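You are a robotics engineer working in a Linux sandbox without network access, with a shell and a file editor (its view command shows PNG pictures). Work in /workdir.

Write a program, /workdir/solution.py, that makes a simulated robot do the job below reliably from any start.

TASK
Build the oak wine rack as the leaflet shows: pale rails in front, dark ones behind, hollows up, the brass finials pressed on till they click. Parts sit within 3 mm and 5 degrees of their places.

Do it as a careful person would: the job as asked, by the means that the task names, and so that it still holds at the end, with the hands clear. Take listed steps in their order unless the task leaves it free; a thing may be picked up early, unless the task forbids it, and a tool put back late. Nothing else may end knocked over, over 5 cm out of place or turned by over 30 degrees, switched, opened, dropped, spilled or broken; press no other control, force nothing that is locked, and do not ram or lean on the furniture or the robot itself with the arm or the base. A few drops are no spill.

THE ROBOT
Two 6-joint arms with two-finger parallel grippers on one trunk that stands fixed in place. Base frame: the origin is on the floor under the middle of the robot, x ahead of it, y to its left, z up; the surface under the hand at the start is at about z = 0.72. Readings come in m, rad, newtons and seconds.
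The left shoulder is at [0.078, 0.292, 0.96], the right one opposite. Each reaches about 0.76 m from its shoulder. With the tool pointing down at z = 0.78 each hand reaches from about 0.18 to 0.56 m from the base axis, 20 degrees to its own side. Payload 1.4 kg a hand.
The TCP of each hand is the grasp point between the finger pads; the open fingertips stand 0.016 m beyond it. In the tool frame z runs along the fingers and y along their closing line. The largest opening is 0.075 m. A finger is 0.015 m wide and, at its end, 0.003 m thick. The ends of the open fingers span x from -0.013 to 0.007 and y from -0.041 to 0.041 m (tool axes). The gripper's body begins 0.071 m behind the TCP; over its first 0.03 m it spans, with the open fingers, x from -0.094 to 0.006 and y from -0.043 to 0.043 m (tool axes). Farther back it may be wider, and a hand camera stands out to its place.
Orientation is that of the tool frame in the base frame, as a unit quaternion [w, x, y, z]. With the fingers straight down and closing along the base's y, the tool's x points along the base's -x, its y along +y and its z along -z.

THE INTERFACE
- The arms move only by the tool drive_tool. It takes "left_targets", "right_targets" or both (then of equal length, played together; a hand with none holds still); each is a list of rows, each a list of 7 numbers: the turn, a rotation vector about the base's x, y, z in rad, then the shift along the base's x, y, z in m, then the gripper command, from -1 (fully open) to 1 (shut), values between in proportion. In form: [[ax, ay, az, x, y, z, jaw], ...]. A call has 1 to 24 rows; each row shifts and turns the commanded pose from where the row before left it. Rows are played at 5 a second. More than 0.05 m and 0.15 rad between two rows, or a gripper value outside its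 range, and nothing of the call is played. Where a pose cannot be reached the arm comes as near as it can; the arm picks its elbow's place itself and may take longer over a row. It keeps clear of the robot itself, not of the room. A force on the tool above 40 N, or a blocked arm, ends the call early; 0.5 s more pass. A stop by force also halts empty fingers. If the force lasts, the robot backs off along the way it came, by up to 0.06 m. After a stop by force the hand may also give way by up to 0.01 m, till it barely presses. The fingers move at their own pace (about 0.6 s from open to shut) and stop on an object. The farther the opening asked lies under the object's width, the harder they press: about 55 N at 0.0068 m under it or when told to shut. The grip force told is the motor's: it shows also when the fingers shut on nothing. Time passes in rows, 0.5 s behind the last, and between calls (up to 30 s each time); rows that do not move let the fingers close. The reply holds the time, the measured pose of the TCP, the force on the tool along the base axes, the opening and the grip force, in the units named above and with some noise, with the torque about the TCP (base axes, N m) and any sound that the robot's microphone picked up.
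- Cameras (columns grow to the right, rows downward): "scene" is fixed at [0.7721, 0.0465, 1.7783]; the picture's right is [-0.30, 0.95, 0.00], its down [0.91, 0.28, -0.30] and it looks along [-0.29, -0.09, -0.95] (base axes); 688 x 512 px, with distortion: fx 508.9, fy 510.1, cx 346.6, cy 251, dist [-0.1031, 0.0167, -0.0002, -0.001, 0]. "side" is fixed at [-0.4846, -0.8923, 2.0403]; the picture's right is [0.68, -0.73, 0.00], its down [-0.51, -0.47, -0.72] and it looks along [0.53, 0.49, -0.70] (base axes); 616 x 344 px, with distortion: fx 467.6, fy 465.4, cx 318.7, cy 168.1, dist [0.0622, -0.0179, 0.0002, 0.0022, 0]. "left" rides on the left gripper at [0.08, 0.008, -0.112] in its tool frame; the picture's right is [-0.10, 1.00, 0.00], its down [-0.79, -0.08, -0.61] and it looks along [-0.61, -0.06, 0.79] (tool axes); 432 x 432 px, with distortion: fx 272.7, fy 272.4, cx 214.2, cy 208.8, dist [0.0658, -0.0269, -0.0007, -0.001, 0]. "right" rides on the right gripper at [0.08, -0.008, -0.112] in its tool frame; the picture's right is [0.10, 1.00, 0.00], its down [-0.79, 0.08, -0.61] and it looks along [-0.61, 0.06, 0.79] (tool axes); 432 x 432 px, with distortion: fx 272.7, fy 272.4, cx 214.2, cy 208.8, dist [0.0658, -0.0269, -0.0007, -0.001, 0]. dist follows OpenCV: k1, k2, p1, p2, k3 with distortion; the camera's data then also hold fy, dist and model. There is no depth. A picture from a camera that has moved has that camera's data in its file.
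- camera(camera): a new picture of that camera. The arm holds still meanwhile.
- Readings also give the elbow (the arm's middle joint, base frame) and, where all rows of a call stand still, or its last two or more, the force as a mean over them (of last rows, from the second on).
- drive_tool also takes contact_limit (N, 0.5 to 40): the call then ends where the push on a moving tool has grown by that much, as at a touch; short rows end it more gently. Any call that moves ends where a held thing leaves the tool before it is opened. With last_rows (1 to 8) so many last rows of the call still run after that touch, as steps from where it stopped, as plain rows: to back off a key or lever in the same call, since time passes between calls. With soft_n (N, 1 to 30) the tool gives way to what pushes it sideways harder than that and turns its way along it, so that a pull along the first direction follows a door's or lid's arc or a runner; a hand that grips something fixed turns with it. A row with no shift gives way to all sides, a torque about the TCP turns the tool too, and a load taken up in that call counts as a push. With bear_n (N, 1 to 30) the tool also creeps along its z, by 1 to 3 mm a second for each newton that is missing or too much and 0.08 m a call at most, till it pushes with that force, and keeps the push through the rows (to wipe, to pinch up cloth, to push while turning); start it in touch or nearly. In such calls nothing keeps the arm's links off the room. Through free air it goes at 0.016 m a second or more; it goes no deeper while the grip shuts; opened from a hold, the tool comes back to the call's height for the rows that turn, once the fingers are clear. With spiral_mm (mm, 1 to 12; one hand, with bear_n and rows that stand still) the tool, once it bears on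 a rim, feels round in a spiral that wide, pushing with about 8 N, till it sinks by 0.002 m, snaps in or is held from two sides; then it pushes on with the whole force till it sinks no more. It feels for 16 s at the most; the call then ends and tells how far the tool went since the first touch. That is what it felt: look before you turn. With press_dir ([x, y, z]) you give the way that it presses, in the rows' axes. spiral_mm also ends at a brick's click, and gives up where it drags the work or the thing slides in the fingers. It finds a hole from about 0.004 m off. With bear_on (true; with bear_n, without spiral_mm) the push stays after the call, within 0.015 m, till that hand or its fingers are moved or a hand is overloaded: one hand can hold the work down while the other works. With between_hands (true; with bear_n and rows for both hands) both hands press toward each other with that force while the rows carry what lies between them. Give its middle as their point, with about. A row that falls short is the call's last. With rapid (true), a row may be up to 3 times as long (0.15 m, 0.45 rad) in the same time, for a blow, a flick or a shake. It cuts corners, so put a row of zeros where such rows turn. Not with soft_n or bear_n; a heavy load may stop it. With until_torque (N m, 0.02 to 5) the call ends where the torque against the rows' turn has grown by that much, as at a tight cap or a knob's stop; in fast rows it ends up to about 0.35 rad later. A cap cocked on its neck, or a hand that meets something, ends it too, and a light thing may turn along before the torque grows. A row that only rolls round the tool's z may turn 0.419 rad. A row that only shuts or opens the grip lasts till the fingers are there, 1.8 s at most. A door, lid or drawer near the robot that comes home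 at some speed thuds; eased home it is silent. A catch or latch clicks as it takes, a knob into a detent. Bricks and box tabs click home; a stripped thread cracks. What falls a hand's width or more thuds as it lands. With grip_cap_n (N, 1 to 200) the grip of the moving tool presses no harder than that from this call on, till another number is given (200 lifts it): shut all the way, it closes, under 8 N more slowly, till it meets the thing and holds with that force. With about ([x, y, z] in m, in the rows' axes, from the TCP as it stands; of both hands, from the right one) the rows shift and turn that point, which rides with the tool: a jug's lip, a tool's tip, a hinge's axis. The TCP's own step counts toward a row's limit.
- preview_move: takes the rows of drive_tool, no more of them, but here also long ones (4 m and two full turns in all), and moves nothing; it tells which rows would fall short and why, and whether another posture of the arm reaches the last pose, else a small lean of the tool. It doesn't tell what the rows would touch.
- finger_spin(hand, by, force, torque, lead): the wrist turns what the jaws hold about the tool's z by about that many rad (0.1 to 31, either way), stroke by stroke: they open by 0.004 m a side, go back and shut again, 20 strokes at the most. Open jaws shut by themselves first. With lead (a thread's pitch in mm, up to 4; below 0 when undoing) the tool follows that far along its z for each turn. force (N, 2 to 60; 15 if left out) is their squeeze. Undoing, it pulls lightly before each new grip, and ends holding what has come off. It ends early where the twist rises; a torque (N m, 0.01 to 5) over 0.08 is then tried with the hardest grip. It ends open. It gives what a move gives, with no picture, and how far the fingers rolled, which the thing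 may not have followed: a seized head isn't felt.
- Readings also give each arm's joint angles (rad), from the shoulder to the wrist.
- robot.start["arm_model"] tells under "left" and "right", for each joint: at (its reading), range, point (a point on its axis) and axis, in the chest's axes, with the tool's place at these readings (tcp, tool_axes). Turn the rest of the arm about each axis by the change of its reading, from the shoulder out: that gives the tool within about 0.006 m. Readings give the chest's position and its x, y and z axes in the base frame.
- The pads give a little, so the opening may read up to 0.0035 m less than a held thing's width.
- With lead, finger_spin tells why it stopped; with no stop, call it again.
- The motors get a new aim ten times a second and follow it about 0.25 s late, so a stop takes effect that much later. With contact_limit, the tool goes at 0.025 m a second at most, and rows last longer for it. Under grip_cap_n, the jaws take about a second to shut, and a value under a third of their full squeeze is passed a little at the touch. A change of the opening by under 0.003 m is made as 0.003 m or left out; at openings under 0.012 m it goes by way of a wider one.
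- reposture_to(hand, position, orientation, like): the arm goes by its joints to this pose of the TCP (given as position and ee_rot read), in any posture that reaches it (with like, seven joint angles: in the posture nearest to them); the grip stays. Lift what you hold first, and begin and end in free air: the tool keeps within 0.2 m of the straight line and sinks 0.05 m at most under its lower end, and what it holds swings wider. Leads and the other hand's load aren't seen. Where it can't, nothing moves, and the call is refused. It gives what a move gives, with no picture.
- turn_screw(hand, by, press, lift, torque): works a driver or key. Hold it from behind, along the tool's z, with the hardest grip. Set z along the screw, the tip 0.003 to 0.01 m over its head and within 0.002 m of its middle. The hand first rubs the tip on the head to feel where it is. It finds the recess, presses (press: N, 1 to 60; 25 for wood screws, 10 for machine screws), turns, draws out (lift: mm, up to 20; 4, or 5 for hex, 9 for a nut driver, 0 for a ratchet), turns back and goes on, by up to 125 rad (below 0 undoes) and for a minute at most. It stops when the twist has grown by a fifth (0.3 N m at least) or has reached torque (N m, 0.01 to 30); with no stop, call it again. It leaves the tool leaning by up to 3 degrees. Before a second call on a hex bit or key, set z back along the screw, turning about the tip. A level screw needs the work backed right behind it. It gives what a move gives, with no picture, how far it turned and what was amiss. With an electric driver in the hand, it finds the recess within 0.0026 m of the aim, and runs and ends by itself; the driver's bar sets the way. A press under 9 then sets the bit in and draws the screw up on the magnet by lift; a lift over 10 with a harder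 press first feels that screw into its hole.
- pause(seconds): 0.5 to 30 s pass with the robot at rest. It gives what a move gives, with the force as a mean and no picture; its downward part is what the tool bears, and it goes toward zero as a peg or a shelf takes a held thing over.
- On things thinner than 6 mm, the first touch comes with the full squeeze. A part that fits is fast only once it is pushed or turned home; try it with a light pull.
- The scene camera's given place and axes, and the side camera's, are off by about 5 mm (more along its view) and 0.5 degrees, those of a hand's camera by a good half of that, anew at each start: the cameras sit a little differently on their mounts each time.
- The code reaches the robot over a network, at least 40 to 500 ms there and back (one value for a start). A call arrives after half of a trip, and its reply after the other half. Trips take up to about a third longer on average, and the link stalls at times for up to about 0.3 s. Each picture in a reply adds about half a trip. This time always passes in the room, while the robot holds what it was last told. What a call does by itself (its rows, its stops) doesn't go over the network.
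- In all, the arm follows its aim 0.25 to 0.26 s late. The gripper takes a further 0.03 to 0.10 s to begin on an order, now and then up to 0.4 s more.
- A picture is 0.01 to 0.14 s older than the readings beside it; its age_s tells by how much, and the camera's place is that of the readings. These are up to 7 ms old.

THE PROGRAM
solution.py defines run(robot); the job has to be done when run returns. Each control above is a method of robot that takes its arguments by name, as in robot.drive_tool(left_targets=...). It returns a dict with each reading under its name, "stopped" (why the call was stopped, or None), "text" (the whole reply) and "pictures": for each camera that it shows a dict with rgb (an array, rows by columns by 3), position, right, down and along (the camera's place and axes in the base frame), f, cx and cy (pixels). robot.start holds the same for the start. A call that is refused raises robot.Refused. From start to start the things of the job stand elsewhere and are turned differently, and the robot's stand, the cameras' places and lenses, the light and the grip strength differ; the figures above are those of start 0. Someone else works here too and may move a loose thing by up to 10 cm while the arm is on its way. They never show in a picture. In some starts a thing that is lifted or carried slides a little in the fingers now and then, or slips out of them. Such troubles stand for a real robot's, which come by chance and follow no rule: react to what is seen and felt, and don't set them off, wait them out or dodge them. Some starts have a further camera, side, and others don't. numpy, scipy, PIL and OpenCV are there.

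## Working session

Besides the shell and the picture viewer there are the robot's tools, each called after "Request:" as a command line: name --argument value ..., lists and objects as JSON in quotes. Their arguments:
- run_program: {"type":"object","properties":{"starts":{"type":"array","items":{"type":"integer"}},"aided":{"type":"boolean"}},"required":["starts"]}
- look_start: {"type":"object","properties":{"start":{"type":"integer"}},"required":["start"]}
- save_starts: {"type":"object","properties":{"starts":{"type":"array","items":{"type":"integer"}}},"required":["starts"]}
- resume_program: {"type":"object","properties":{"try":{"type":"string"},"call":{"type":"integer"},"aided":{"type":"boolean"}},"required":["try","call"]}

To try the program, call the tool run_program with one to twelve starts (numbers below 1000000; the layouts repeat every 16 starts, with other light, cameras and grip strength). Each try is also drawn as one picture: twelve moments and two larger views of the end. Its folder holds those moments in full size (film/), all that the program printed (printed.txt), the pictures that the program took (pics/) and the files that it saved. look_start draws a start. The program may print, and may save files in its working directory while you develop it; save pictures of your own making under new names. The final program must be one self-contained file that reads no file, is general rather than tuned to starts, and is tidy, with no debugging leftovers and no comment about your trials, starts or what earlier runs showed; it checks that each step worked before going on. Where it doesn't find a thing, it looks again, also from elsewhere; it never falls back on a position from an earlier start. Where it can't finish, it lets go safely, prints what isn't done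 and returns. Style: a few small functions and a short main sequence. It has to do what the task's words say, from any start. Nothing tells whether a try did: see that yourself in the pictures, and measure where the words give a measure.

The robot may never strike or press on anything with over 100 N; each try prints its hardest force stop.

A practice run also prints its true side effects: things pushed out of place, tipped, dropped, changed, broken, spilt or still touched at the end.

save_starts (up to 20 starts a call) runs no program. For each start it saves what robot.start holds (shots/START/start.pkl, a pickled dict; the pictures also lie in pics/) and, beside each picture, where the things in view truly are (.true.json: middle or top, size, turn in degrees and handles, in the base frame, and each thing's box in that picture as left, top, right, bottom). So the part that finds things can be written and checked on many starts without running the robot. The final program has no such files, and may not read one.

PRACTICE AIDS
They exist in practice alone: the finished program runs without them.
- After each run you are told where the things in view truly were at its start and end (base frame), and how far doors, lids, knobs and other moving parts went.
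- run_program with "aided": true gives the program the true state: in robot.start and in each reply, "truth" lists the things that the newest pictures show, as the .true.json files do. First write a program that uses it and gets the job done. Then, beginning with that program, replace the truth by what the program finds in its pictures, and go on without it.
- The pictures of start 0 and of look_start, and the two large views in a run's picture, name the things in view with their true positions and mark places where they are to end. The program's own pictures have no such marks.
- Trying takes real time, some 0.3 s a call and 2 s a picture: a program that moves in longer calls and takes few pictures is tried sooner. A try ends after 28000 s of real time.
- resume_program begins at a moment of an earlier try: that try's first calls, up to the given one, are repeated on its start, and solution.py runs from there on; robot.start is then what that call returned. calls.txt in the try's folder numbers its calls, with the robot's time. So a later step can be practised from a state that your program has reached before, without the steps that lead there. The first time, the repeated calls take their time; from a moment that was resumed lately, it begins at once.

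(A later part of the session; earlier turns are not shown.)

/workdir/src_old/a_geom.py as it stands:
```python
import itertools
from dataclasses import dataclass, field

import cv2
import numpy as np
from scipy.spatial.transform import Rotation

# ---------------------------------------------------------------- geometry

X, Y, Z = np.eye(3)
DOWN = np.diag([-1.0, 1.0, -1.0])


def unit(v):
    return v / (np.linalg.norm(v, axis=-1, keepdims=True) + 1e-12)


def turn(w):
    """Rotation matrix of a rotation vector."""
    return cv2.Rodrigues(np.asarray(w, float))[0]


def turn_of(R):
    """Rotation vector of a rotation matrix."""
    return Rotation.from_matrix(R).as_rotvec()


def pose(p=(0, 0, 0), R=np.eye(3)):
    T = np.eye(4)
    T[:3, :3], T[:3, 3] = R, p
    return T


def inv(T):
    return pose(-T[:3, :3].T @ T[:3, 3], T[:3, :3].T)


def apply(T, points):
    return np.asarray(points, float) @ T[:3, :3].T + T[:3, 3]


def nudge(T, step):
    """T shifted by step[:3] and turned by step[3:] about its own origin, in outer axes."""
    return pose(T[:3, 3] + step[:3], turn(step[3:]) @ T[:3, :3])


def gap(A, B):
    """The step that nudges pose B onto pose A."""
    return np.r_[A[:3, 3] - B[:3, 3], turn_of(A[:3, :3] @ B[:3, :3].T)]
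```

```bash
cd /workdir && ls && wc -l src/*
```

```text
__pycache__
dev.py
dev0.py
dry.py
dv.py
ed.py
exp_direct.py
exp_full.py
exp_press.py
fits.pkl
fits2.pkl
geo_fit.py
kin0.py
lib.py
lib0.py
lv.py
mont.py
pics
runs
shots
solution.py
src
src_old
start0
t1.py
t10.py
t11.py
t12.py
t13.py
t14.py
t15.py
t16.py
t17.py
t18.py
t19.py
t2.py
t20.py
t21.py
t22.py
t23.py
t24.py
t25.py
t3.py
t4.py
t5.py
t6.py
t7.py
t8.py
t9.py
v
   69 src/a_geom.py
  208 src/b_shapes.py
  192 src/c_vision.py
  120 src/d_belief.py
   41 src/e_kit.py
   87 src/f_body.py
  105 src/g_arm.py
  213 src/h_rig.py
  123 src/h_search.py
  161 src/i_plan.py
  272 src/j_skills.py
  224 src/k_job.py
 1815 total
```

```bash
cd /workdir && cat src/a_geom.py src/b_shapes.py src/c_vision.py
```

```text
"""Builds the oak wine rack: three tiers of rails on posts, two side ties and four finials.

The arms are soft and their readings are some degrees off, so every pose comes from the pictures:
a model of the kit is fitted to the edges that the cameras show, and the same fit calibrates the arms.
"""
import contextlib
import functools
import itertools
from dataclasses import dataclass, field

import cv2
import numpy as np
from scipy.spatial import ConvexHull, cKDTree
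from scipy.spatial.transform import Rotation

# ---------------------------------------------------------------- geometry

X, Y, Z = np.eye(3)
DOWN = np.diag([-1.0, 1.0, -1.0])
MM, DEG = 0.001, np.pi / 180


def unit(v):
    return v / (np.linalg.norm(v, axis=-1, keepdims=True) + 1e-12)


def turn(w):
    """Rotation matrix of a rotation vector."""
    return cv2.Rodrigues(np.asarray(w, float))[0]


def turn_of(R):
    """Rotation vector of a rotation matrix."""
    return Rotation.from_matrix(R).as_rotvec()


def pose(p=(0, 0, 0), R=np.eye(3)):
    T = np.eye(4)
    T[:3, :3], T[:3, 3] = R, p
    return T


def inv(T):
    return pose(-T[:3, :3].T @ T[:3, 3], T[:3, :3].T)


def apply(T, points):
    return np.asarray(points, float) @ T[:3, :3].T + T[:3, 3]


def carry(poses, points):
    """The points as each of the poses places them, in one list."""
    return (points @ poses[:, :3, :3].transpose(0, 2, 1) + poses[:, None, :3, 3]).reshape(-1, 3)


def nudge(T, step):
    """T shifted by step[:3] and turned by step[3:] about its own origin, in outer axes."""
    return pose(T[:3, 3] + step[:3], turn(step[3:]) @ T[:3, :3])


def gap(A, B):
    """The step that nudges pose B onto pose A."""
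    return np.r_[A[:3, 3] - B[:3, 3], turn_of(A[:3, :3] @ B[:3, :3].T)]


def spread(shift, angle, R=np.eye(3)):
    """Covariance of a pose from its deviations along and about the axes R."""
    both = np.kron(np.eye(2), R)
    return both @ np.diag(np.r_[np.ones(3) * shift, np.ones(3) * angle] ** 2) @ both.T
# ---------------------------------------------------------------- shapes

PALETTE = {"grey": (140, 140, 135), "green": (112, 132, 72), "pale": (240, 198, 150), "dark": (150, 98, 66),
           "oak": (215, 145, 78), "brass": (225, 180, 75), "table": (212, 178, 125), "hole": (45, 30, 15),
           "black": (45, 43, 43)}


def line(a, b):
    return np.linspace(a, b, max(3, int(np.linalg.norm(np.subtract(b, a)) / MM + 0.37)))


def ring(centre, u, v):
    angle = np.linspace(0, 2 * np.pi, max(24, int(2 * np.pi * np.linalg.norm(u) / MM)))[:, None]
    return centre + np.cos(angle) * u + np.sin(angle) * v


def beads(lines):
    """Rows of point, step to the next point and number on its polyline."""
    rows = [np.c_[(p[1:] + p[:-1]) / 2, np.diff(p, axis=0), np.arange(len(p) - 1) - len(p) // 2] for p in lines]
    return np.vstack(rows + [np.zeros((0, 7))])


class Solid:
    """The space within some planes and, if it has a radius, round a centre or an axis; less its cuts."""

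    def __init__(self, corners, colour, planes=np.zeros((0, 4)), radius=0.0, axis=np.zeros(3), creases=(), cuts=()):
        self.corners, self.colour, self.planes, self.cuts = np.asarray(corners, float), colour, planes, cuts
        self.radius, self.axis, self.creases = radius, axis, creases
        self.centre = (self.corners.min(0) + self.corners.max(0)) / 2
        self.reach = np.linalg.norm(self.corners - self.centre, axis=1).max()
        self.radial = np.eye(3) - np.outer(axis, axis)

    def span(self, origin, rays):
        """Where each ray enters and leaves, and the normal where it enters."""
        near, far, normal = np.full(len(rays), -9.0), np.full(len(rays), 9.0), np.zeros_like(rays)
        if self.radius:
            d, c = rays @ self.radial, (origin - self.centre) @ self.radial
            a, b = (d * d).sum(1) + 1e-12, d @ c
            disc = b * b - a * (c @ c - self.radius ** 2)
            root = np.sqrt(np.maximum(disc, 0))
            near, far = (-b - root) / a, np.where(disc > 0, (root - b) / a, -9.0)
            normal = (c + near[:, None] * d) / self.radius
        if len(self.planes):
            facing = rays @ self.planes[:, :3].T + 1e-12
            t = -(self.planes[:, :3] @ origin + self.planes[:, 3]) / facing
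            enter = np.where(facing < 0, t, -9.0)
            normal = np.where(enter.max(1, keepdims=True) > near[:, None], self.planes[enter.argmax(1), :3], normal)
            near, far = np.maximum(near, enter.max(1)), np.minimum(far, np.where(facing > 0, t, 9.0).min(1))
        return near, far, normal

    def hit(self, origin, rays):
        """Distance, normal and colour of the first surface on each ray."""
        near, far, normal = self.span(origin, rays)
        colour = np.tile(np.array(PALETTE[self.colour], float), (len(rays), 1))
        for cut in self.cuts:
            enter, leave, _ = cut.span(origin, rays)
            inside = (enter < near + 1e-5) & (near < leave)
            near = np.where(inside, leave + 1e-5, near)
            normal[inside] = unit((cut.centre - origin - near[inside, None] * rays[inside]) @ cut.radial)
            colour[inside] = PALETTE[cut.colour]
        return np.where((near < far) & (near > 0), near, np.inf), normal, colour

    def distance(self, points):
        """How far each point is outside at least, cuts aside; below zero inside."""
        outside = self.planes[:, :3] @ points.T + self.planes[:, 3:]
        if self.radius:
            outside = np.vstack([outside, np.linalg.norm(self.radial @ (points - self.centre).T, axis=0) - self.radius])
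        if self.radius or len(self.planes) == 6:
            return np.minimum(outside.max(0), 0) + np.linalg.norm(np.maximum(outside, 0), axis=0)
        return outside.max(0)

    def hull_points(self):
        if self.axis.any():
            return np.vstack([crease[::4] for crease in self.creases])
        if self.radius:
            return self.centre + self.radius * unit(np.array([d for d in itertools.product((-1, 0, 1), repeat=3) if any(d)]))
        return self.corners

    def outline(self, eye):
        """The rounded edges as seen from eye, as polylines."""
        sight = (eye - self.centre) @ self.radial
        out, ratio = unit(sight), min(self.radius / (np.linalg.norm(sight) + 1e-9), 0.99)
        foot, width = self.centre + self.radius * ratio * out, self.radius * np.sqrt(1 - ratio ** 2)
        u = unit(np.cross(out, self.axis + [1e-6, 2e-6, 3e-6]))
        if not self.axis.any():
            return [ring(foot, width * u, width * np.cross(out, u))]
        along = self.axis * np.ptp(self.corners @ self.axis) / 2
        return [line(foot + s * width * u - along, foot + s * width * u + along) for s in (-1, 1)]


def convex(corners, colour, cuts=()):
    hull = ConvexHull(corners)
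    creases = [line(*hull.points[np.delete(face, k)]) for i, face in enumerate(hull.simplices)
               for k, j in enumerate(hull.neighbors[i])
               if j > i and hull.equations[i, :3] @ hull.equations[j, :3] < 0.999]
    planes = np.unique(hull.equations.round(7) + 0.0, axis=0)
    return Solid(corners, colour, planes, creases=creases, cuts=cuts)


def box(x, y, z, colour, cuts=()):
    """A box between pairs of bounds, in mm."""
    return convex(np.array(list(itertools.product(x, y, z))) * MM, colour, cuts)


def rod(a, b, radius, colour="hole", cuts=()):
    """A cylinder along one of the axes, from a to b, in mm."""
    a, b, radius = np.array(a) * MM, np.array(b) * MM, radius * MM
    axis = unit(b - a)
    u, v = np.roll(axis, 1) * radius, np.roll(axis, 2) * radius
    corners = [end + s * u + t * v for end in (a, b) for s in (-1, 1) for t in (-1, 1)]
    planes = np.array([[*-axis, axis @ a], [*axis, -axis @ b]])
    return Solid(corners, colour, planes, radius, axis, [ring(a, u, v), ring(b, u, v)], cuts)


def ball(centre, radius, colour, top=None):
    """A ball, in mm, with its top cut flat if that is given."""
    centre, radius = np.array(centre) * MM, radius * MM
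    corners = centre + radius * np.vstack([np.eye(3), -np.eye(3)])
    if top is None:
        return Solid(corners, colour, radius=radius)
    flat = np.sqrt(radius ** 2 - (top * MM - centre[2]) ** 2)
    return Solid(corners, colour, np.array([[*Z, -top * MM]]), radius, creases=[ring(Z * top * MM, X * flat, Y * flat)])


class Shape:
    """A union of solids."""

    def __init__(self, solids, lines=()):
        self.solids = solids
        edges = [beads(lines)]
        for solid in solids:
            own = beads(solid.creases)
            for cut in solid.cuts:
                rim = beads(cut.creases)
                own = np.vstack([own[cut.distance(own[:, :3]) > 1e-5], rim[solid.distance(rim[:, :3]) < 1e-5]])
            edges.append(own)
        self.edges = np.vstack(edges)
        self.lows, self.highs = (np.array([f(solid.corners, 0) for solid in solids]) for f in (np.min, np.max))
        self.bounds = np.array(list(itertools.product(*zip(self.lows.min(0), self.highs.max(0)))))

    def edges_from(self, eye):
        rounded = [(solid, beads(solid.outline(eye))) for solid in self.solids if solid.radius]
        return np.vstack([self.edges] + [rows[solid.distance(rows[:, :3]) < 1e-4] for solid, rows in rounded])

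    def distance(self, points):
        return np.min([solid.distance(points) for solid in self.solids], 0)

    def skin(self):
        """Points on the surface, some 7 mm apart; cuts aside."""
        corners, faces = [], []
        for solid in self.solids:
            hull = ConvexHull(solid.hull_points())
            corners.append(hull.points)
            for face in hull.points[hull.simplices]:
                n = int(np.ptp(face, axis=0).max() / (4 * MM)) + 1
                faces.append(np.array([(i, j, n - i - j) for i in range(n + 1) for j in range(n + 1 - i)]) / n @ face)
        points = np.vstack(corners + [self.edges[:, :3]] + faces)
        points = points[self.distance(points) > -0.5 * MM]
        return points[np.unique(np.floor(points / (9 * MM)), axis=0, return_index=True)[1]]


@dataclass(eq=False)
class Thing:
    kind: str
    shape: Shape
    pose: np.ndarray = field(default_factory=pose)
    berth: float = 0.0


def cast(things, origin, rays):
    """Distance, index of the thing, normal and colour of what each ray meets first."""
    dist, index = np.full(len(rays), np.inf), np.full(len(rays), -1)
    normal, colour = np.zeros_like(rays), np.zeros_like(rays)
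    for i, thing in enumerate(things):
        T = thing.pose
        R = T[:3, :3]
        eye, local = apply(inv(T), origin), rays @ R
        for solid in thing.shape.solids:
            sight = solid.centre - eye
            slack = sight @ sight - solid.reach ** 2
            close = np.flatnonzero(local @ sight > (np.sqrt(slack) if slack > 0 else -9))
            if len(close):
                t, n, c = solid.hit(eye, local[close])
                nearer = t < dist[close]
                k = close[nearer]
                dist[k], index[k], normal[k], colour[k] = t[nearer], i, n[nearer] @ R.T, c[nearer]
    return dist, index, normal, colour


def clearance(things, points, radii=0.0, enough=0.02):
    """The least room between the things and balls of these radii round the points, up to enough."""
    least, radii = enough, np.broadcast_to(radii, len(points))
    columns, widest = np.ascontiguousarray(points.T), radii.max()
    first, last = columns.min(1), columns.max(1)
    for thing in things:
        T, slack = thing.pose, widest + max(least, 0) + thing.berth
        corners = apply(T, thing.shape.bounds)
        low, high = corners.min(0) - slack, corners.max(0) + slack
        if (low > last).any() or (high < first).any():
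            continue
        near = np.flatnonzero(((columns > low[:, None]) & (columns < high[:, None])).all(0))
        if len(near):
            local, shape = T[:3, :3].T @ (columns[:, near] - T[:3, 3:]), thing.shape
            overlap = (shape.lows - slack < local.max(1)).all(1) & (shape.highs + slack > local.min(1)).all(1)
            for k in np.flatnonzero(overlap):
                least = min(least, (shape.solids[k].distance(local.T) - radii[near]).min() - thing.berth)
    return least
# ---------------------------------------------------------------- pictures

TO_FEATURES = np.array([[0.2, 0.3, 0.1], [1.1, -1.1, 0.0], [0.0, 0.8, -0.8]], np.float32)
LIGHT = np.array([0.1, 0.0, 0.4])
SEEMING = np.array([0.2, 0.2, 0.4])
TO_TINT = np.array([[1 / 3, 1 / 3, 1 / 3], [1, -1, 0], [0, 1, -1]], np.float32)
TINTS = {"green": [(4.85, -0.08, 0.37), (0.5, 0.06, 0.15)], "pale": [(5.3, 0.14, 0.23), (0.3, 0.06, 0.08)],
         "dark": [(4.65, 0.29, 0.33), (0.5, 0.08, 0.14)], "oak": [(4.7, 0.33, 0.56), (0.5, 0.08, 0.2)],
         "brass": [(4.9, 0.15, 0.58), (0.7, 0.07, 0.22)]}


class View:
    """One picture with its lens and the pose of its camera."""

    def __init__(self, picture, camera=None):
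        self.rgb, self.camera = np.asarray(picture["rgb"]), camera
        self.focal = np.array([picture["f"], picture.get("fy", picture["f"])])
        self.centre = np.array([picture["cx"], picture["cy"]])
        self.dist = np.array(picture.get("dist", np.zeros(5)), float)
        axes = np.array([picture["right"], picture["down"], picture["along"]], float).T
        self.pose = pose(picture["position"], Rotation.from_matrix(axes).as_matrix())
        self.features = self.rgb.astype(np.float32) @ TO_FEATURES.T
        self.free = np.ones(self.rgb.shape[:2], np.uint8)

    def project(self, points):
        """Pixels of points in the base frame; far off the picture for those out of sight."""
        p = apply(inv(self.pose), points)
        x, y = (p[:, :2] / np.maximum(p[:, 2:], 1e-4)).T
        k1, k2, p1, p2, k3 = self.dist
        r2 = np.minimum(x * x + y * y, 1.5)
        k = 1 + r2 * (k1 + r2 * (k2 + r2 * k3))
        bent = np.c_[x * k + 2 * p1 * x * y + p2 * (r2 + 2 * x * x), y * k + p1 * (r2 + 2 * y * y) + 2 * p2 * x * y]
        return np.where(p[:, 2:] > 0.01, np.clip(bent, -9, 9), 9) * self.focal + self.centre

    def rays(self, pixels):
        if not len(pixels):
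            return np.zeros((0, 3))
        flat = cv2.undistortPoints(((pixels - self.centre) / self.focal)[:, None], np.eye(3), self.dist)[:, 0]
        return unit(np.c_[flat, np.ones(len(flat))]) @ self.pose[:3, :3].T

    def sample(self, image, pixels):
        pixels = pixels.astype(np.float32)
        return cv2.remap(image, pixels[..., 0], pixels[..., 1], cv2.INTER_LINEAR, borderMode=cv2.BORDER_REPLICATE)

    def shows(self, pixels, border=4):
        size = np.array(self.free.shape[::-1])
        inside = ((pixels > border) & (pixels < size - 1 - border)).all(1)
        u, v = np.clip(pixels, 0, size - 1).round().astype(int).T
        return inside & (self.free[v, u] > 0)

    def blot(self, image, things, colour=None):
        """Zero what the things, or their solids of one colour, may cover, with some pixels to spare."""
        for thing in things:
            T = thing.pose
            for solid in (solid for solid in thing.shape.solids if colour in (None, solid.colour)):
                is_ball = solid.radius and not solid.axis.any()
                points = apply(T, solid.outline(apply(inv(T), self.pose[:3, 3]))[0][::12] if is_ball else solid.hull_points())
                points = points[apply(inv(self.pose), points)[:, 2] > 0.011]
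                if len(points) > 2:
                    hull = cv2.convexHull(self.project(points).round().astype(np.int32))
                    cv2.fillConvexPoly(image, hull, 0)
                    cv2.polylines(image, [hull], True, 0, 7)
        return image

    def likeness(self, colour):
        """How much each pixel looks like a colour."""
        tint = np.log(self.rgb + np.float32(12)) @ TO_TINT.T
        return np.exp(-0.5 * (((tint - TINTS[colour][0]) / TINTS[colour][1]) ** 2).sum(-1)).astype(np.float32) * self.free

    def expect(self, things, pixels):
        """Index of the thing, normal and colour that the model puts at each pixel."""
        _, index, normal, colour = cast(things, self.pose[:3, 3], self.rays(pixels))
        colour[index < 0], normal[index < 0] = PALETTE["table"], Z
        return index, normal, colour


class Edges:
    """Points on the model's edges that a view should show, and where it does show them."""

    def __init__(self, view, things, spacing=3.0, only=None):
        self.view, self.things, eye = view, things, view.pose[:3, 3]
        rows = [thing.shape.edges_from(apply(inv(thing.pose), eye)) if only in (None, thing) else beads([]) for thing in things]
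        owner = np.concatenate([np.full(len(r), i) for i, r in enumerate(rows)])
        points = np.vstack([apply(t.pose, r[:, :3]) for t, r in zip(things, rows)])
        steps = np.vstack([r[:, 3:6] @ t.pose[:3, :3].T for t, r in zip(things, rows)])
        rows = np.vstack(rows)
        pixels = view.project(points)
        along = view.project(points + steps) - pixels
        stride = 2 ** np.clip(np.round(np.log2(spacing / (np.linalg.norm(along, axis=1) + 1e-6))), 0, 9)
        keep = np.flatnonzero(view.shows(pixels) & (rows[:, 6] % stride == 0))
        sight = points[keep] - eye
        keep = keep[cast(things, eye, unit(sight))[0] > np.linalg.norm(sight, axis=1) - 0.002]
        across = unit(along[keep]) @ [[0, 1], [-1, 0]]
        sides = view.expect(things, np.vstack([pixels[keep] + s * across for s in (-1.5, 1.5)]))
        index, normal, colour = (np.stack(np.split(a, 2)) for a in sides)
        own, lit = (index == owner[keep]) * 1.0, colour * (0.62 + normal @ LIGHT)[..., None]
        shading = (colour[0] == colour[1]).all(1)
        real = own.any(0) & ~(shading & ((normal[0] * normal[1]).sum(1) > 0.75))
        glossy = (normal[..., 2] > 0.7) & (unit(eye - points[keep])[:, 2] < 0.7) & (colour != PALETTE["grey"]).any(-1)
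        shiny = np.where(glossy[..., None], 0.4 * lit + 140, lit)
        plain = unit(np.where(shading[:, None], colour[0], lit[1] - lit[0]) @ TO_FEATURES.T) * np.where(shading, 0.7, 1)[:, None]
        glaring = np.where(glossy.any(0)[:, None], unit((shiny[1] - shiny[0]) @ TO_FEATURES.T), plain)
        self.contrasts = np.stack([plain, glaring, np.where(shading[:, None], -plain, plain)], 2)[real]
        self.local, self.owner, self.across = rows[keep[real], :3], owner[keep[real]], across[real]
        self.shading, self.outward = shading[real], (own[0] - own[1])[real]
        self.found = self.weight = self.reach = None

    def points(self):
        poses = np.array([thing.pose for thing in self.things])[self.owner]
        return np.einsum("nij,nj->ni", poses[:, :3, :3], self.local) + poses[:, :3, 3]

    def owned_by(self, thing):
        return np.array([thing in (None, other) for other in self.things])[self.owner]

    def rise(self, steps):
        """How much of each step of colour is of an expected kind: tops may glare, and shading steps either way."""
        return (steps @ self.contrasts).max(2)

    def search(self, reach):
        """Find across each edge, within its reach in pixels, the step of colour that the model expects."""
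        start = self.view.project(self.points())
        self.found, self.weight, self.reach = start, np.zeros(len(start)), reach * np.ones(len(start))
        if not len(start):
            return
        offsets = np.arange(-int(self.reach.max()) - 2, int(self.reach.max()) + 2.1, 0.5)
        pixels = start[:, None] + offsets[:, None] * self.across[:, None]
        along = (self.across @ [[0, 1], [-1, 0]])[:, None]
        profile = sum(self.view.sample(self.view.features, pixels + s * along) for s in (-1, 0, 1)) / 3
        slope, offsets = profile[:, 4:] - profile[:, :-4], offsets[2:-2]
        rise = self.rise(slope)
        agree = np.clip(rise / (np.linalg.norm(slope, axis=2) + 1), 0, 1)
        peak = (rise[:, 1:-1] >= rise[:, :-2]) & (rise[:, 1:-1] > rise[:, 2:])
        far = np.abs(offsets) / self.reach[:, None]
        score = np.where(peak, (rise * agree ** 2 * np.exp(-0.5 * far ** 2) * (far < 1.2))[:, 1:-1], 0)
        rows, k = np.arange(len(start)), score.argmax(1) + 1
        before, best, after = (rise[rows, k + s] for s in (-1, 0, 1))
        shift = offsets[k] + 0.25 * (after - before) / np.maximum(2 * best - before - after, 1e-3)
        good = (score.max(1) > 2.5) & (agree[rows, k] > 0.45)
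        self.found = start + np.where(good, shift, 0)[:, None] * self.across
        self.weight = np.where(good & self.view.shows(self.found, 2), np.clip(best / 20, 0, 1), 0)

    def misfit(self):
        """Pixels by which each edge was found off the model."""
        return ((self.found - self.view.project(self.points())) * self.across).sum(1)

    def hits(self):
        return (self.weight > 0) & (np.abs(self.misfit()) < 1.2)

    def slopes(self, direction):
        """Pixels by which each point moves in its direction as each number in the belief changes."""
        points, view = self.points(), self.view
        p = apply(inv(view.pose), points)
        a = direction * view.focal / p[:, 2:]
        slope = np.c_[a, -(a * p[:, :2]).sum(1) / p[:, 2]] @ view.pose[:3, :3].T
        relative = np.array([thing.motion() for thing in self.things]) - view.camera.motion()
        return np.einsum("ni,nij->nj", np.c_[slope, np.cross(points, slope)], relative[self.owner])

    def evidence(self, J, left):
        """The normal equations of what is left of the misfit; each thing may seem a bit shifted or swollen."""
        w = self.weight / (self.reach ** 2 / 4 + 2 * left ** 2)
        A = np.c_[J, left]
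        total = (A.T * w) @ A
        for own in self.owner == np.unique(self.owner)[:, None]:
            N = np.c_[self.across, self.outward][own]
            B = (N.T * w[own]) @ A[own]
            total -= B.T @ np.linalg.solve((N.T * w[own]) @ N + np.diag(SEEMING ** -2), B)
        return total

    def votes(self, steps, blur):
        """How much contrast the edges would lie on after each of these steps of the belief."""
        if not len(self.owner):
            return np.zeros(len(steps))
        shifts = np.stack([self.slopes(axis) @ steps.T for axis in np.eye(2)], -1)
        pixels, side = self.view.project(self.points())[:, None] + shifts, 1.2 * blur * self.across[:, None]
        image = cv2.GaussianBlur(self.view.features, (0, 0), blur)
        step = self.view.sample(image, pixels + side) - self.view.sample(image, pixels - side)
        rise = self.rise(step)
        return np.clip(rise * np.abs(rise) / (np.linalg.norm(step, axis=2) + 1) / 20, -0.5, 1).sum(0)


class FingerEdges(Edges):
    """The outer edges of the dark fingers in their own camera's view."""

    def __init__(self, view, arm):
        corners = np.array([[6.1, 0, 13.9], [6.1, 2.4, 13.9], [6.1, 7.2, -12.5], [6.1, 25.1, -56.1]]) * MM + Y * arm.opening / 2
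        shares = [np.linspace(0.4, 0.6, 3), np.linspace(0.08, 0.92, 14), np.linspace(0.08, 0.85, 22)]
        rows = np.array([[*(a + (b - a) * share), *unit(b - a) * MM] for a, b, some in zip(corners, corners[1:], shares) for share in some])
        rows = np.vstack([rows, rows * [1, -1, 1, -1, 1, -1]])
        self.view, self.things, self.local, self.owner = view, [arm], rows[:, :3], np.zeros(len(rows), int)
        along = view.project(apply(arm.pose, rows[:, :3] + rows[:, 3:])) - view.project(self.points())
        self.across, self.contrasts = unit(along) @ [[0, -1], [1, 0]], np.tile([[1.0], [0.1], [0.1]], (len(rows), 1, 1))
        self.shading, self.outward = np.zeros(len(rows), bool), np.zeros(len(rows))
```

```bash
cd /workdir && cat src/d_belief.py src/e_kit.py src/f_body.py src/g_arm.py
```

```text
# ---------------------------------------------------------------- estimation


class Belief:
    """One Gaussian over everything that the pictures correct, six numbers to a slot."""

    def __init__(self, slots):
        self.mean, self.cov, self.used = np.zeros(6 * slots), np.zeros((6 * slots, 6 * slots)), 0

    def slot(self, cov):
        self.used += 6
        slot = slice(self.used - 6, self.used)
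        self.fade(slot, 0, cov)
        return slot

    def fade(self, slot, keep, cov):
        """Keep only a share of what a slot has learnt, and add uncertainty."""
        self.mean[slot] *= keep
        self.cov[slot] *= keep
        self.cov[:, slot] *= keep
        self.cov[slot, slot] += cov

    def fix(self, slot):
        """Take a slot as exact from now on, and all else relative to it."""
        self.cov = self.cov - self.cov[:, slot] @ np.linalg.pinv(self.cov[slot, slot], 1e-9) @ self.cov[slot]


class Frame:
    """A thing or camera with an uncertain pose, at rest or riding on a carrier."""

    def __init__(self, belief, guess, cov, carrier=None, kind=None, shape=None):
        self.belief, self.kind, self.shape, self.slot = belief, kind, shape, belief.slot(cov)
        self.guess, self.carrier = guess, carrier

    def reset(self, guess, cov, carrier=None):
        self.belief.fade(self.slot, 0, cov)
        self.guess, self.carrier = guess, carrier

    def loosen(self, cov):
        self.belief.fade(self.slot, 1, cov)

    @property
    def local(self):
        return nudge(self.guess, self.belief.mean[self.slot])

    @property
    def pose(self):
        return self.carrier.pose @ self.local if self.carrier else self.local

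    def motion(self):
        """The frame's twist about the origin for a change of each number in the belief."""
        twists = self.carrier.motion() if self.carrier else np.zeros((6, len(self.belief.mean)))
        R = self.carrier.pose[:3, :3] if self.carrier else np.eye(3)
        twists[:, self.slot] = np.block([[R, np.cross(self.pose[:3, 3], R.T).T], [0 * R, R]])
        return twists


def fit(belief, views, trace, reaches, start=0.0):
    """Correct the belief, beginning start away from it, till the model's edges lie on those in the views."""
    prior, cov = belief.mean, belief.cov
    belief.mean = prior + start
    for reach in reaches:
        for view in views:
            view.pose = view.camera.pose
        edges = [trace(view, 5 if reach > 5 else 3) for view in views]
        slopes = [e.slopes(e.across) for e in edges]
        for e, J in zip(edges, slopes):
            e.search(np.minimum(reach, 2 + 3 * np.sqrt(np.abs(((J @ cov) * J).sum(1)))))
        misfits, begun = [e.misfit() for e in edges], belief.mean
        for _ in range(4):
            total = sum(e.evidence(J, misfit - J @ (belief.mean - begun)) for e, J, misfit in zip(edges, slopes, misfits))
            H, pull = total[:-1, :-1], total[:-1, -1]
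            posterior = np.linalg.solve(np.eye(len(H)) + cov @ H, cov)
            belief.mean = prior + posterior @ (pull + H @ (belief.mean - prior))
    belief.cov = (posterior + posterior.T) / 2
    for view in views:
        view.pose = view.camera.pose
    return edges


def support(edges, thing=None, enough=20):
    """The share of a thing's edges between colours that was found in place, or None if few were in view."""
    hits = np.concatenate([e.hits()[e.owned_by(thing) & ~e.shading] for e in edges])
    return hits.mean() if len(hits) >= enough else None


def rough_step(belief, views, things, random):
    """A step of the belief, within its uncertainty, that brings the model near the edges in the views."""
    edges = [Edges(view, things, 10) for view in views]
    values, vectors = np.linalg.eigh(belief.cov)
    steps = np.zeros((1, len(values)))
    for size, blur in ((1, 5), (0.4, 3.5), (0.2, 2.5)):
        noise = (random.normal(size=(800, len(values))) * np.sqrt(np.abs(values))) @ vectors.T
        steps = np.vstack([steps, steps[np.arange(800) % len(steps)] + size * noise])
        steps = steps[np.argsort(-sum(e.votes(steps, blur) for e in edges))[:8]]
    return steps[0]


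def best_fit(belief, views, things, watched=(), doubts=(), tries=4):
    """Fit, and again with growing doubts about some slots while a view or a watched thing agrees badly."""
    mean, cov, results = belief.mean, belief.cov, []
    random = np.random.default_rng(0)
    for k in range(tries):
        belief.mean, belief.cov = mean.copy(), cov.copy()
        for slot, doubt in doubts:
            belief.fade(slot, 1, k ** 2 * doubt)
        for view in views:
            view.pose = view.camera.pose
        start = rough_step(belief, views, things, random) if k else 0.0
        edges = fit(belief, views, lambda view, spacing: Edges(view, things, spacing), (12, 7, 4, 2.5, 2), start)
        shares = [s for s in [support([e]) for e in edges] + [support(edges, thing) for thing in watched] if s is not None]
        results.append((np.mean(shares or [0]) - 0.015 * k, belief.mean, belief.cov, edges))
        if min(shares, default=1) > 0.65:
            break
    _, belief.mean, belief.cov, edges = max(results, key=lambda result: result[0])
    if min((s for e in edges if (s := support([e])) is not None), default=0) < 0.55:
        belief.mean, belief.cov = mean, cov
    for view in views:
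        view.pose = view.camera.pose
    return edges
# ---------------------------------------------------------------- the kit (mm, from the leaflet)

PEGS = [(x, y) for x in (80, -80) for y in (110, -110)]


def peg(x, y, foot, top, colour):
    return [rod((x, y, foot), (x, y, top - 2), 5, colour), rod((x, y, top - 2), (x, y, top), 3, colour)]


def base_shape():
    """The mat with the jig, the base board and its dowels; the origin is on the mat under the board's middle."""
    solids = [box((-210, 120), (-374, 374), (-18, 0), "grey"), box((-99.7, 99.7), (-124.7, 124.7), (0, 15.8), "green")]
    for s in (-1, 1):
        solids += [box((s * 101, s * 110), (-14, 14), (0, 8), "pale"), box((-14, 14), (s * 126, s * 135), (0, 8), "pale")]
        for t in (-1, 1):
            solids += peg(s * 80, t * 110, 15.8, 58, "pale")
            solids += [box((s * 101, s * 110), (t * 101, t * 135), (0, 8), "pale"),
                       box((s * 76, s * 101), (t * 126, t * 135), (0, 8), "pale"),
                       box((-183, -143), (s * 110 + t * 46, s * 110 + t * 54), (0, 9), "pale")]
    return Shape(solids)


def rail_shape(colour, half):
    radius = (half ** 2 + 12 ** 2) / 24
    cuts = [rod((s * 110, 0, -12), (s * 110, 0, 12), 5.5) for s in (-1, 1)]
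    cuts += [rod((s * 48, -12, radius), (s * 48, 12, radius), radius, colour) for s in (-1, 1)]
    lips = [line(np.array([x, -12, 12]) * MM, np.array([x, 12, 12]) * MM) for s in (-1, 1) for x in (s * 48 - half, s * 48 + half)]
    return Shape([box((-125, 125), (-12, 12), (-12, 12), colour, cuts)], lips)


BASE = base_shape()
SHAPES = {
    "pale rail": rail_shape("pale", 16.25),
    "dark rail": rail_shape("dark", 28.6),
    "post": Shape([rod((0, 0, -34), (0, 0, 34), 12, "oak", [rod((0, 0, -34), (0, 0, -14), 5.5)]), *peg(0, 0, 34, 76, "oak")]),
    "tie": Shape([box((-92, 92), (-12, 12), (-4, 4), "green", [rod((x, 0, -4), (x, 0, 4), 5.5) for x in (-80, 80)])]),
    "finial": Shape([rod((0, 0, -15), (0, 0, -4.5), 11, "brass", [rod((0, 0, -15), (0, 0, -5), 5.3)]),
                     rod((0, 0, -4.5), (0, 0, 0.5), 6.5, "brass"), ball((0, 0, 5.5), 10.5, "brass", top=13.3)]),
}
COUNTS = {"dark rail": 3, "pale rail": 3, "post": 8, "tie": 2, "finial": 4}
WEIGHTS = {"pale rail": 0.8, "dark rail": 0.8, "post": 0.2, "tie": 0.2, "finial": 0.3}
# ---------------------------------------------------------------- the robot's body

AXES = np.array([Z, Y, Y, Y, Z, X])
LINKS = np.array([[20, 0, 0], [0, 0, 264], [245, 0, 60], [74, 0, 0], [0, 0, 0], [166.3, 0, -44]]) * MM
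TOOL = np.array([-Z, Y, X]).T
LIMITS = np.array([[-2.5, -1.53, -1.33, -1.535, -1.535, -2.059], [2.5, 2.05, 1.48, 1.535, 1.535, 2.059]])
PLAY = np.array([3.5, 1, 1, 1, 2.5, 1.5]) * 1e-3
BALLS = np.array([(1, 0, 0, z, 38) for z in (0, 55, 110, 165, 215)] + [(2, 0, 0, 0, 52), (2, 35, 0, 45, 45)]
                 + [(2, x, 0, 60, 36) for x in (85, 125, 165, 205)]
                 + [(3, 0, 0, 0, 44), (3, 40, 0, 30, 35), (3, 74, 0, 62, 40), (4, 0, 0, 0, 40), (4, 40, 0, 0, 36)]
                 + [(6, 84, 0, -116, 22), (6, 56, 0, -108, 12), (6, 38, 0, -106, 12), (6, 20, 0, -106, 12)])
FINGER = [[(6.5, 0, 16), (-7, 0, 16), (6.5, 3, 16), (-7, 3, 16), (6.5, 0, -12), (-28, 0, -12), (6.5, 7.5, -12), (-28, 7.5, -12)],
          [(6.5, 0, -12), (-28, 0, -12), (6.5, 7.5, -12), (-28, 7.5, -12), (6.5, 25, -56), (-70, 25, -56),
           (6.5, 0, -75), (-72, 0, -75), (6.5, 25, -75), (-72, 25, -75)]]


def link_poses(q):
    """The poses of the six links and the tool at rows of joint angles, seen from the arm's foot."""
    q = np.atleast_2d(q)
    poses, R, p = np.tile(np.eye(4), (7, len(q), 1, 1)), np.eye(3), np.zeros(3)
    for i, axis in enumerate(AXES):
        R = R @ Rotation.from_rotvec(q[:, i, None] * axis).as_matrix()
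        poses[i, :, :3, :3], poses[i, :, :3, 3] = R, p
        p = p + R @ LINKS[i]
    poses[6, :, :3, :3], poses[6, :, :3, 3] = R @ TOOL, p
    return poses


def jacobian(links, point):
    """Shift of a point that rides with the tool, and its turn, per radian of each joint."""
    axes = np.einsum("nij,nj->ni", links[:6, :3, :3], AXES)
    return np.c_[np.cross(axes, point - links[:6, :3, 3]), axes].T


def solve_joints(tools):
    """Rows of joint angles for tool poses seen from the arm's foot; NaN out of reach."""
    R = tools[..., :3, :3] @ TOOL.T
    x, y, z = np.moveaxis(tools[..., :3, 3] - R @ LINKS[5], -1, 0)
    swing = np.arctan2(y, x)
    c, s = np.cos(swing)[..., None], np.sin(swing)[..., None]
    ahead, side = c * R[..., 0, :] + s * R[..., 1, :], c * R[..., 1, :] - s * R[..., 0, :]
    pitch, yaw = np.arctan2(-R[..., 2, 0], ahead[..., 0]), np.arcsin(np.clip(side[..., 0], -1, 1))
    x, z = np.hypot(x, y) - LINKS[0, 0] - LINKS[3, 0] * np.cos(pitch), z + LINKS[3, 0] * np.sin(pitch)
    upper, fore = LINKS[1, 2], np.linalg.norm(LINKS[2])
    with np.errstate(invalid="ignore"):
        bend = np.arccos((x * x + z * z - upper ** 2 - fore ** 2) / (2 * upper * fore))
    shoulder = np.arctan2(x, z) - np.arctan2(fore * np.sin(bend), upper + fore * np.cos(bend))
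    elbow = bend - np.arctan2(LINKS[2, 0], LINKS[2, 2])
    return np.stack([swing, shoulder, elbow, pitch - shoulder - elbow, yaw, np.arctan2(-side[..., 2], side[..., 1])], -1)


def gravity(q):
    """Roughly the torque of the arm's weight on each joint, in shares of its largest."""
    upper, fore, pitch = (q[..., 1:k].sum(-1) for k in (2, 3, 4))
    wrist = np.cos(pitch) * (0.5 + 0.5 * np.cos(q[..., 4]))
    elbow = 0.7 * np.cos(fore - 0.24) + 0.3 * wrist
    yaw = -np.sin(pitch) * np.sin(q[..., 4])
    return np.stack([0 * upper, 0.55 * np.sin(upper) + 0.45 * elbow, elbow, wrist, yaw, 0 * upper], -1)


def margin(q):
    """How far rows of joint angles are from the nearest limit."""
    return np.nan_to_num(np.minimum(q - LIMITS[0], LIMITS[1] - q).min(-1), nan=-9.0)


@functools.lru_cache(None)
def jaw_shape(opening):
    """The gripper at an opening in mm, in the tool's frame."""
    fingers = [convex((np.array(piece) + [0, opening / 2, 0]) * [MM, s * MM, MM], "black") for piece in FINGER for s in (-1, 1)]
    return Shape(fingers + [box((-94, 6), (-43, 43), (-101, -63), "black")])


@functools.lru_cache(None)
def hand_points(opening):
    """Rows of centre and radius for balls that outline the gripper and its camera."""
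    jaws = jaw_shape(opening)
    points = np.vstack([jaws.skin[jaws.skin[:, 2] > -0.1], *[solid.corners for solid in jaws.solids]])
    return np.vstack([np.c_[points, np.zeros(len(points))], BALLS[BALLS[:, 0] == 6, 1:] * MM])


LINK_SHAPES = {i: Shape([ball(row[1:4], row[4], "black") for row in BALLS if row[0] == i]) for i in (1, 2, 3, 4, 6)}
LAG = np.array([4.5, 18, 11, 9, 9, 5]) * 1e-3
JERK = np.array([1.2, 3, 3, 2.5, 2, 2]) * 1e-3
STIFFNESS = np.array([80, 80, 80, 10, 10, 10])
DRIFT = np.array([2, 2, 2, 3, 3, 3]) * 1e-3
SAG = np.array([0, 1, 1, 1, 0.5, 0]) * DEG
STAND = Shape([box((-100, 158), (-450, 450), (-140, -70), "black"), rod((-45, 0, -900), (-45, 0, 650), 50, "black")])
# ---------------------------------------------------------------- one arm


def read_pose(reply, side):
    w, x, y, z = reply[side + "_ee_rot"]
    return pose(reply[side + "_position"], Rotation.from_quat([x, y, z, w]).as_matrix())


class Arm:
    """What is known of one arm: its command, its reading, and how both differ from the truth."""

    def __init__(self, belief, start, side):
        self.belief, self.side, self.sign = belief, side, 1 if side == "left" else -1
        model = start["arm_model"][side]
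        self.foot = pose(np.round(start["chest position"], 3) + np.multiply(model["point"][0], (1, 1, 0)))
        self.stand = Frame(belief, self.foot, spread(13 * MM, 0.8 * DEG))
        self.offsets = belief.slot(np.eye(6) * (2 * DEG) ** 2)
        self.sag = belief.slot(np.diag(SAG ** 2))
        self.drift = belief.slot(np.diag(DRIFT ** 2))
        self.q = self.angles(model["at"])
        self.mount = inv(self.foot @ link_poses(self.q)[6, 0]) @ View(start["pictures"][side]).pose
        self.camera = Frame(belief, self.mount, spread(3 * MM, 0.3 * DEG), self)
        self.aim, self.command, self.slack = self.q, self.q, np.zeros(6)
        self.lags, self.held, self.grip = np.array([LAG, LAG]), None, None
        self.opening = self.asked = start[side + "_gripper_width"]

    def angles(self, reading):
        """The robot's seven joint readings as the six angles used here."""
        return (np.delete(reading, 2) - np.array([0, 0, 1, 0, 1, 0]) * np.pi / 2) * [-self.sign, 1, 1, 1, self.sign, -self.sign]

    def read(self, tool, q, blur):
        """Take in a reading of the tool's pose, whose turn is rounded by blur, with rough joint angles."""
        links = self.foot @ link_poses(q)[:, 0]
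        weights = 1 / np.repeat([0.08 * MM, blur], 3)
        J = jacobian(links, links[6, :3, 3]) * weights[:, None]
        q = q + np.linalg.solve(J.T @ J + np.eye(6) / 0.0006 ** 2, J.T @ (gap(tool, links[6]) * weights))
        moved = np.maximum(np.abs(q - self.q) - 0.001, 0)
        keep = np.exp(-np.linalg.norm(moved) / 2)
        self.belief.fade(self.drift, keep, np.diag((1 - keep ** 2) * DRIFT ** 2 + (0.3 * np.minimum(moved, PLAY)) ** 2))
        self.slack, self.q = np.clip(self.slack - (q - self.q), -PLAY, PLAY), q

    def error(self, q):
        """True joint angles less the read ones."""
        mean = self.belief.mean
        return mean[self.offsets] + mean[self.sag] * gravity(q) + mean[self.drift] + self.slack

    def links(self, q):
        """True poses of the links and the tool at rows of read joint angles."""
        return self.stand.pose @ link_poses(q + self.error(q))

    @property
    def pose(self):
        return self.links(self.q)[6, 0]

    def joints_for(self, tools):
        """The readings at which the tool truly has these poses."""
        q = solve_joints(inv(self.stand.pose) @ tools)
        return q - self.error(q - self.error(q))

    def jacobian(self, point):
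        return jacobian(self.links(self.q)[:, 0], point)

    def lag(self, sign):
        """How far each joint's aim must lead to turn it this way."""
        return sign * np.where(sign > 0, *self.lags)

    def learn_lags(self, before):
        """Learn from a move in free air that began at these joint angles."""
        lead, moved = self.aim - self.q, self.q - before
        for lags, sign in zip(self.lags, (1, -1)):
            slid = (sign * moved > 0.004) & (sign * lead > 0)
            lags += 0.5 * np.where(slid | (sign * lead > lags), np.clip(sign * lead, 0.3 * LAG, 2.2 * LAG) - lags, 0)

    def strained(self):
        """Whether something holds the arm back more than its friction can."""
        return (np.abs(self.aim - self.q) > 2.5 * LAG + 0.02).any()

    def brace(self, q):
        """What must be added to the aim for the soft joints to bear the load."""
        if not self.held:
            return 0
        links = self.links(q)[:, 0]
        return WEIGHTS[self.held.kind] * jacobian(links, (links[6] @ self.held.local)[:3, 3])[2] / STIFFNESS

    def motion(self):
        twists = self.stand.motion()
        twists[:, self.offsets] = twists[:, self.drift] = self.jacobian(np.zeros(3))
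        twists[:, self.sag] = twists[:, self.offsets] * gravity(self.q)
        return twists

    def body(self, q=None):
        """The arm's links and, last, its gripper, as things."""
        links = self.links(self.q if q is None else q)[:, 0]
        jaws = Thing("jaws", jaw_shape(round(self.opening / MM)), links[6], 0.02)
        return [Thing("link", shape, links[i], 0.02) for i, shape in LINK_SHAPES.items()] + [jaws]

    def room(self, q, opening, things, load=None, spare=0.0):
        """The least room between the things and the arm with its load at rows of joint angles, less a spare for each."""
        links, hand, spare = self.links(q), hand_points(round(opening / MM)), np.ones((len(np.atleast_2d(q)), 1)) * spare
        if load:
            hand = np.vstack([hand, np.pad(apply(load.local, load.shape.skin), ((0, 0), (0, 1)))])
        balls = BALLS[(BALLS[:, 0] < 6) & ((BALLS[:, 0] > 1) | (BALLS[:, 3] > 100))]
        centres = np.einsum("bnij,bj->nbi", links[balls[:, 0]], np.c_[balls[:, 1:4] * MM, np.ones(len(balls))])
        least = clearance(things, centres.reshape(-1, 4)[:, :3], (balls[:, 4] * MM + spare).ravel())
        return clearance(things, carry(links[6], hand[:, :3]), (hand[:, 3] + spare).ravel(), least)
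```

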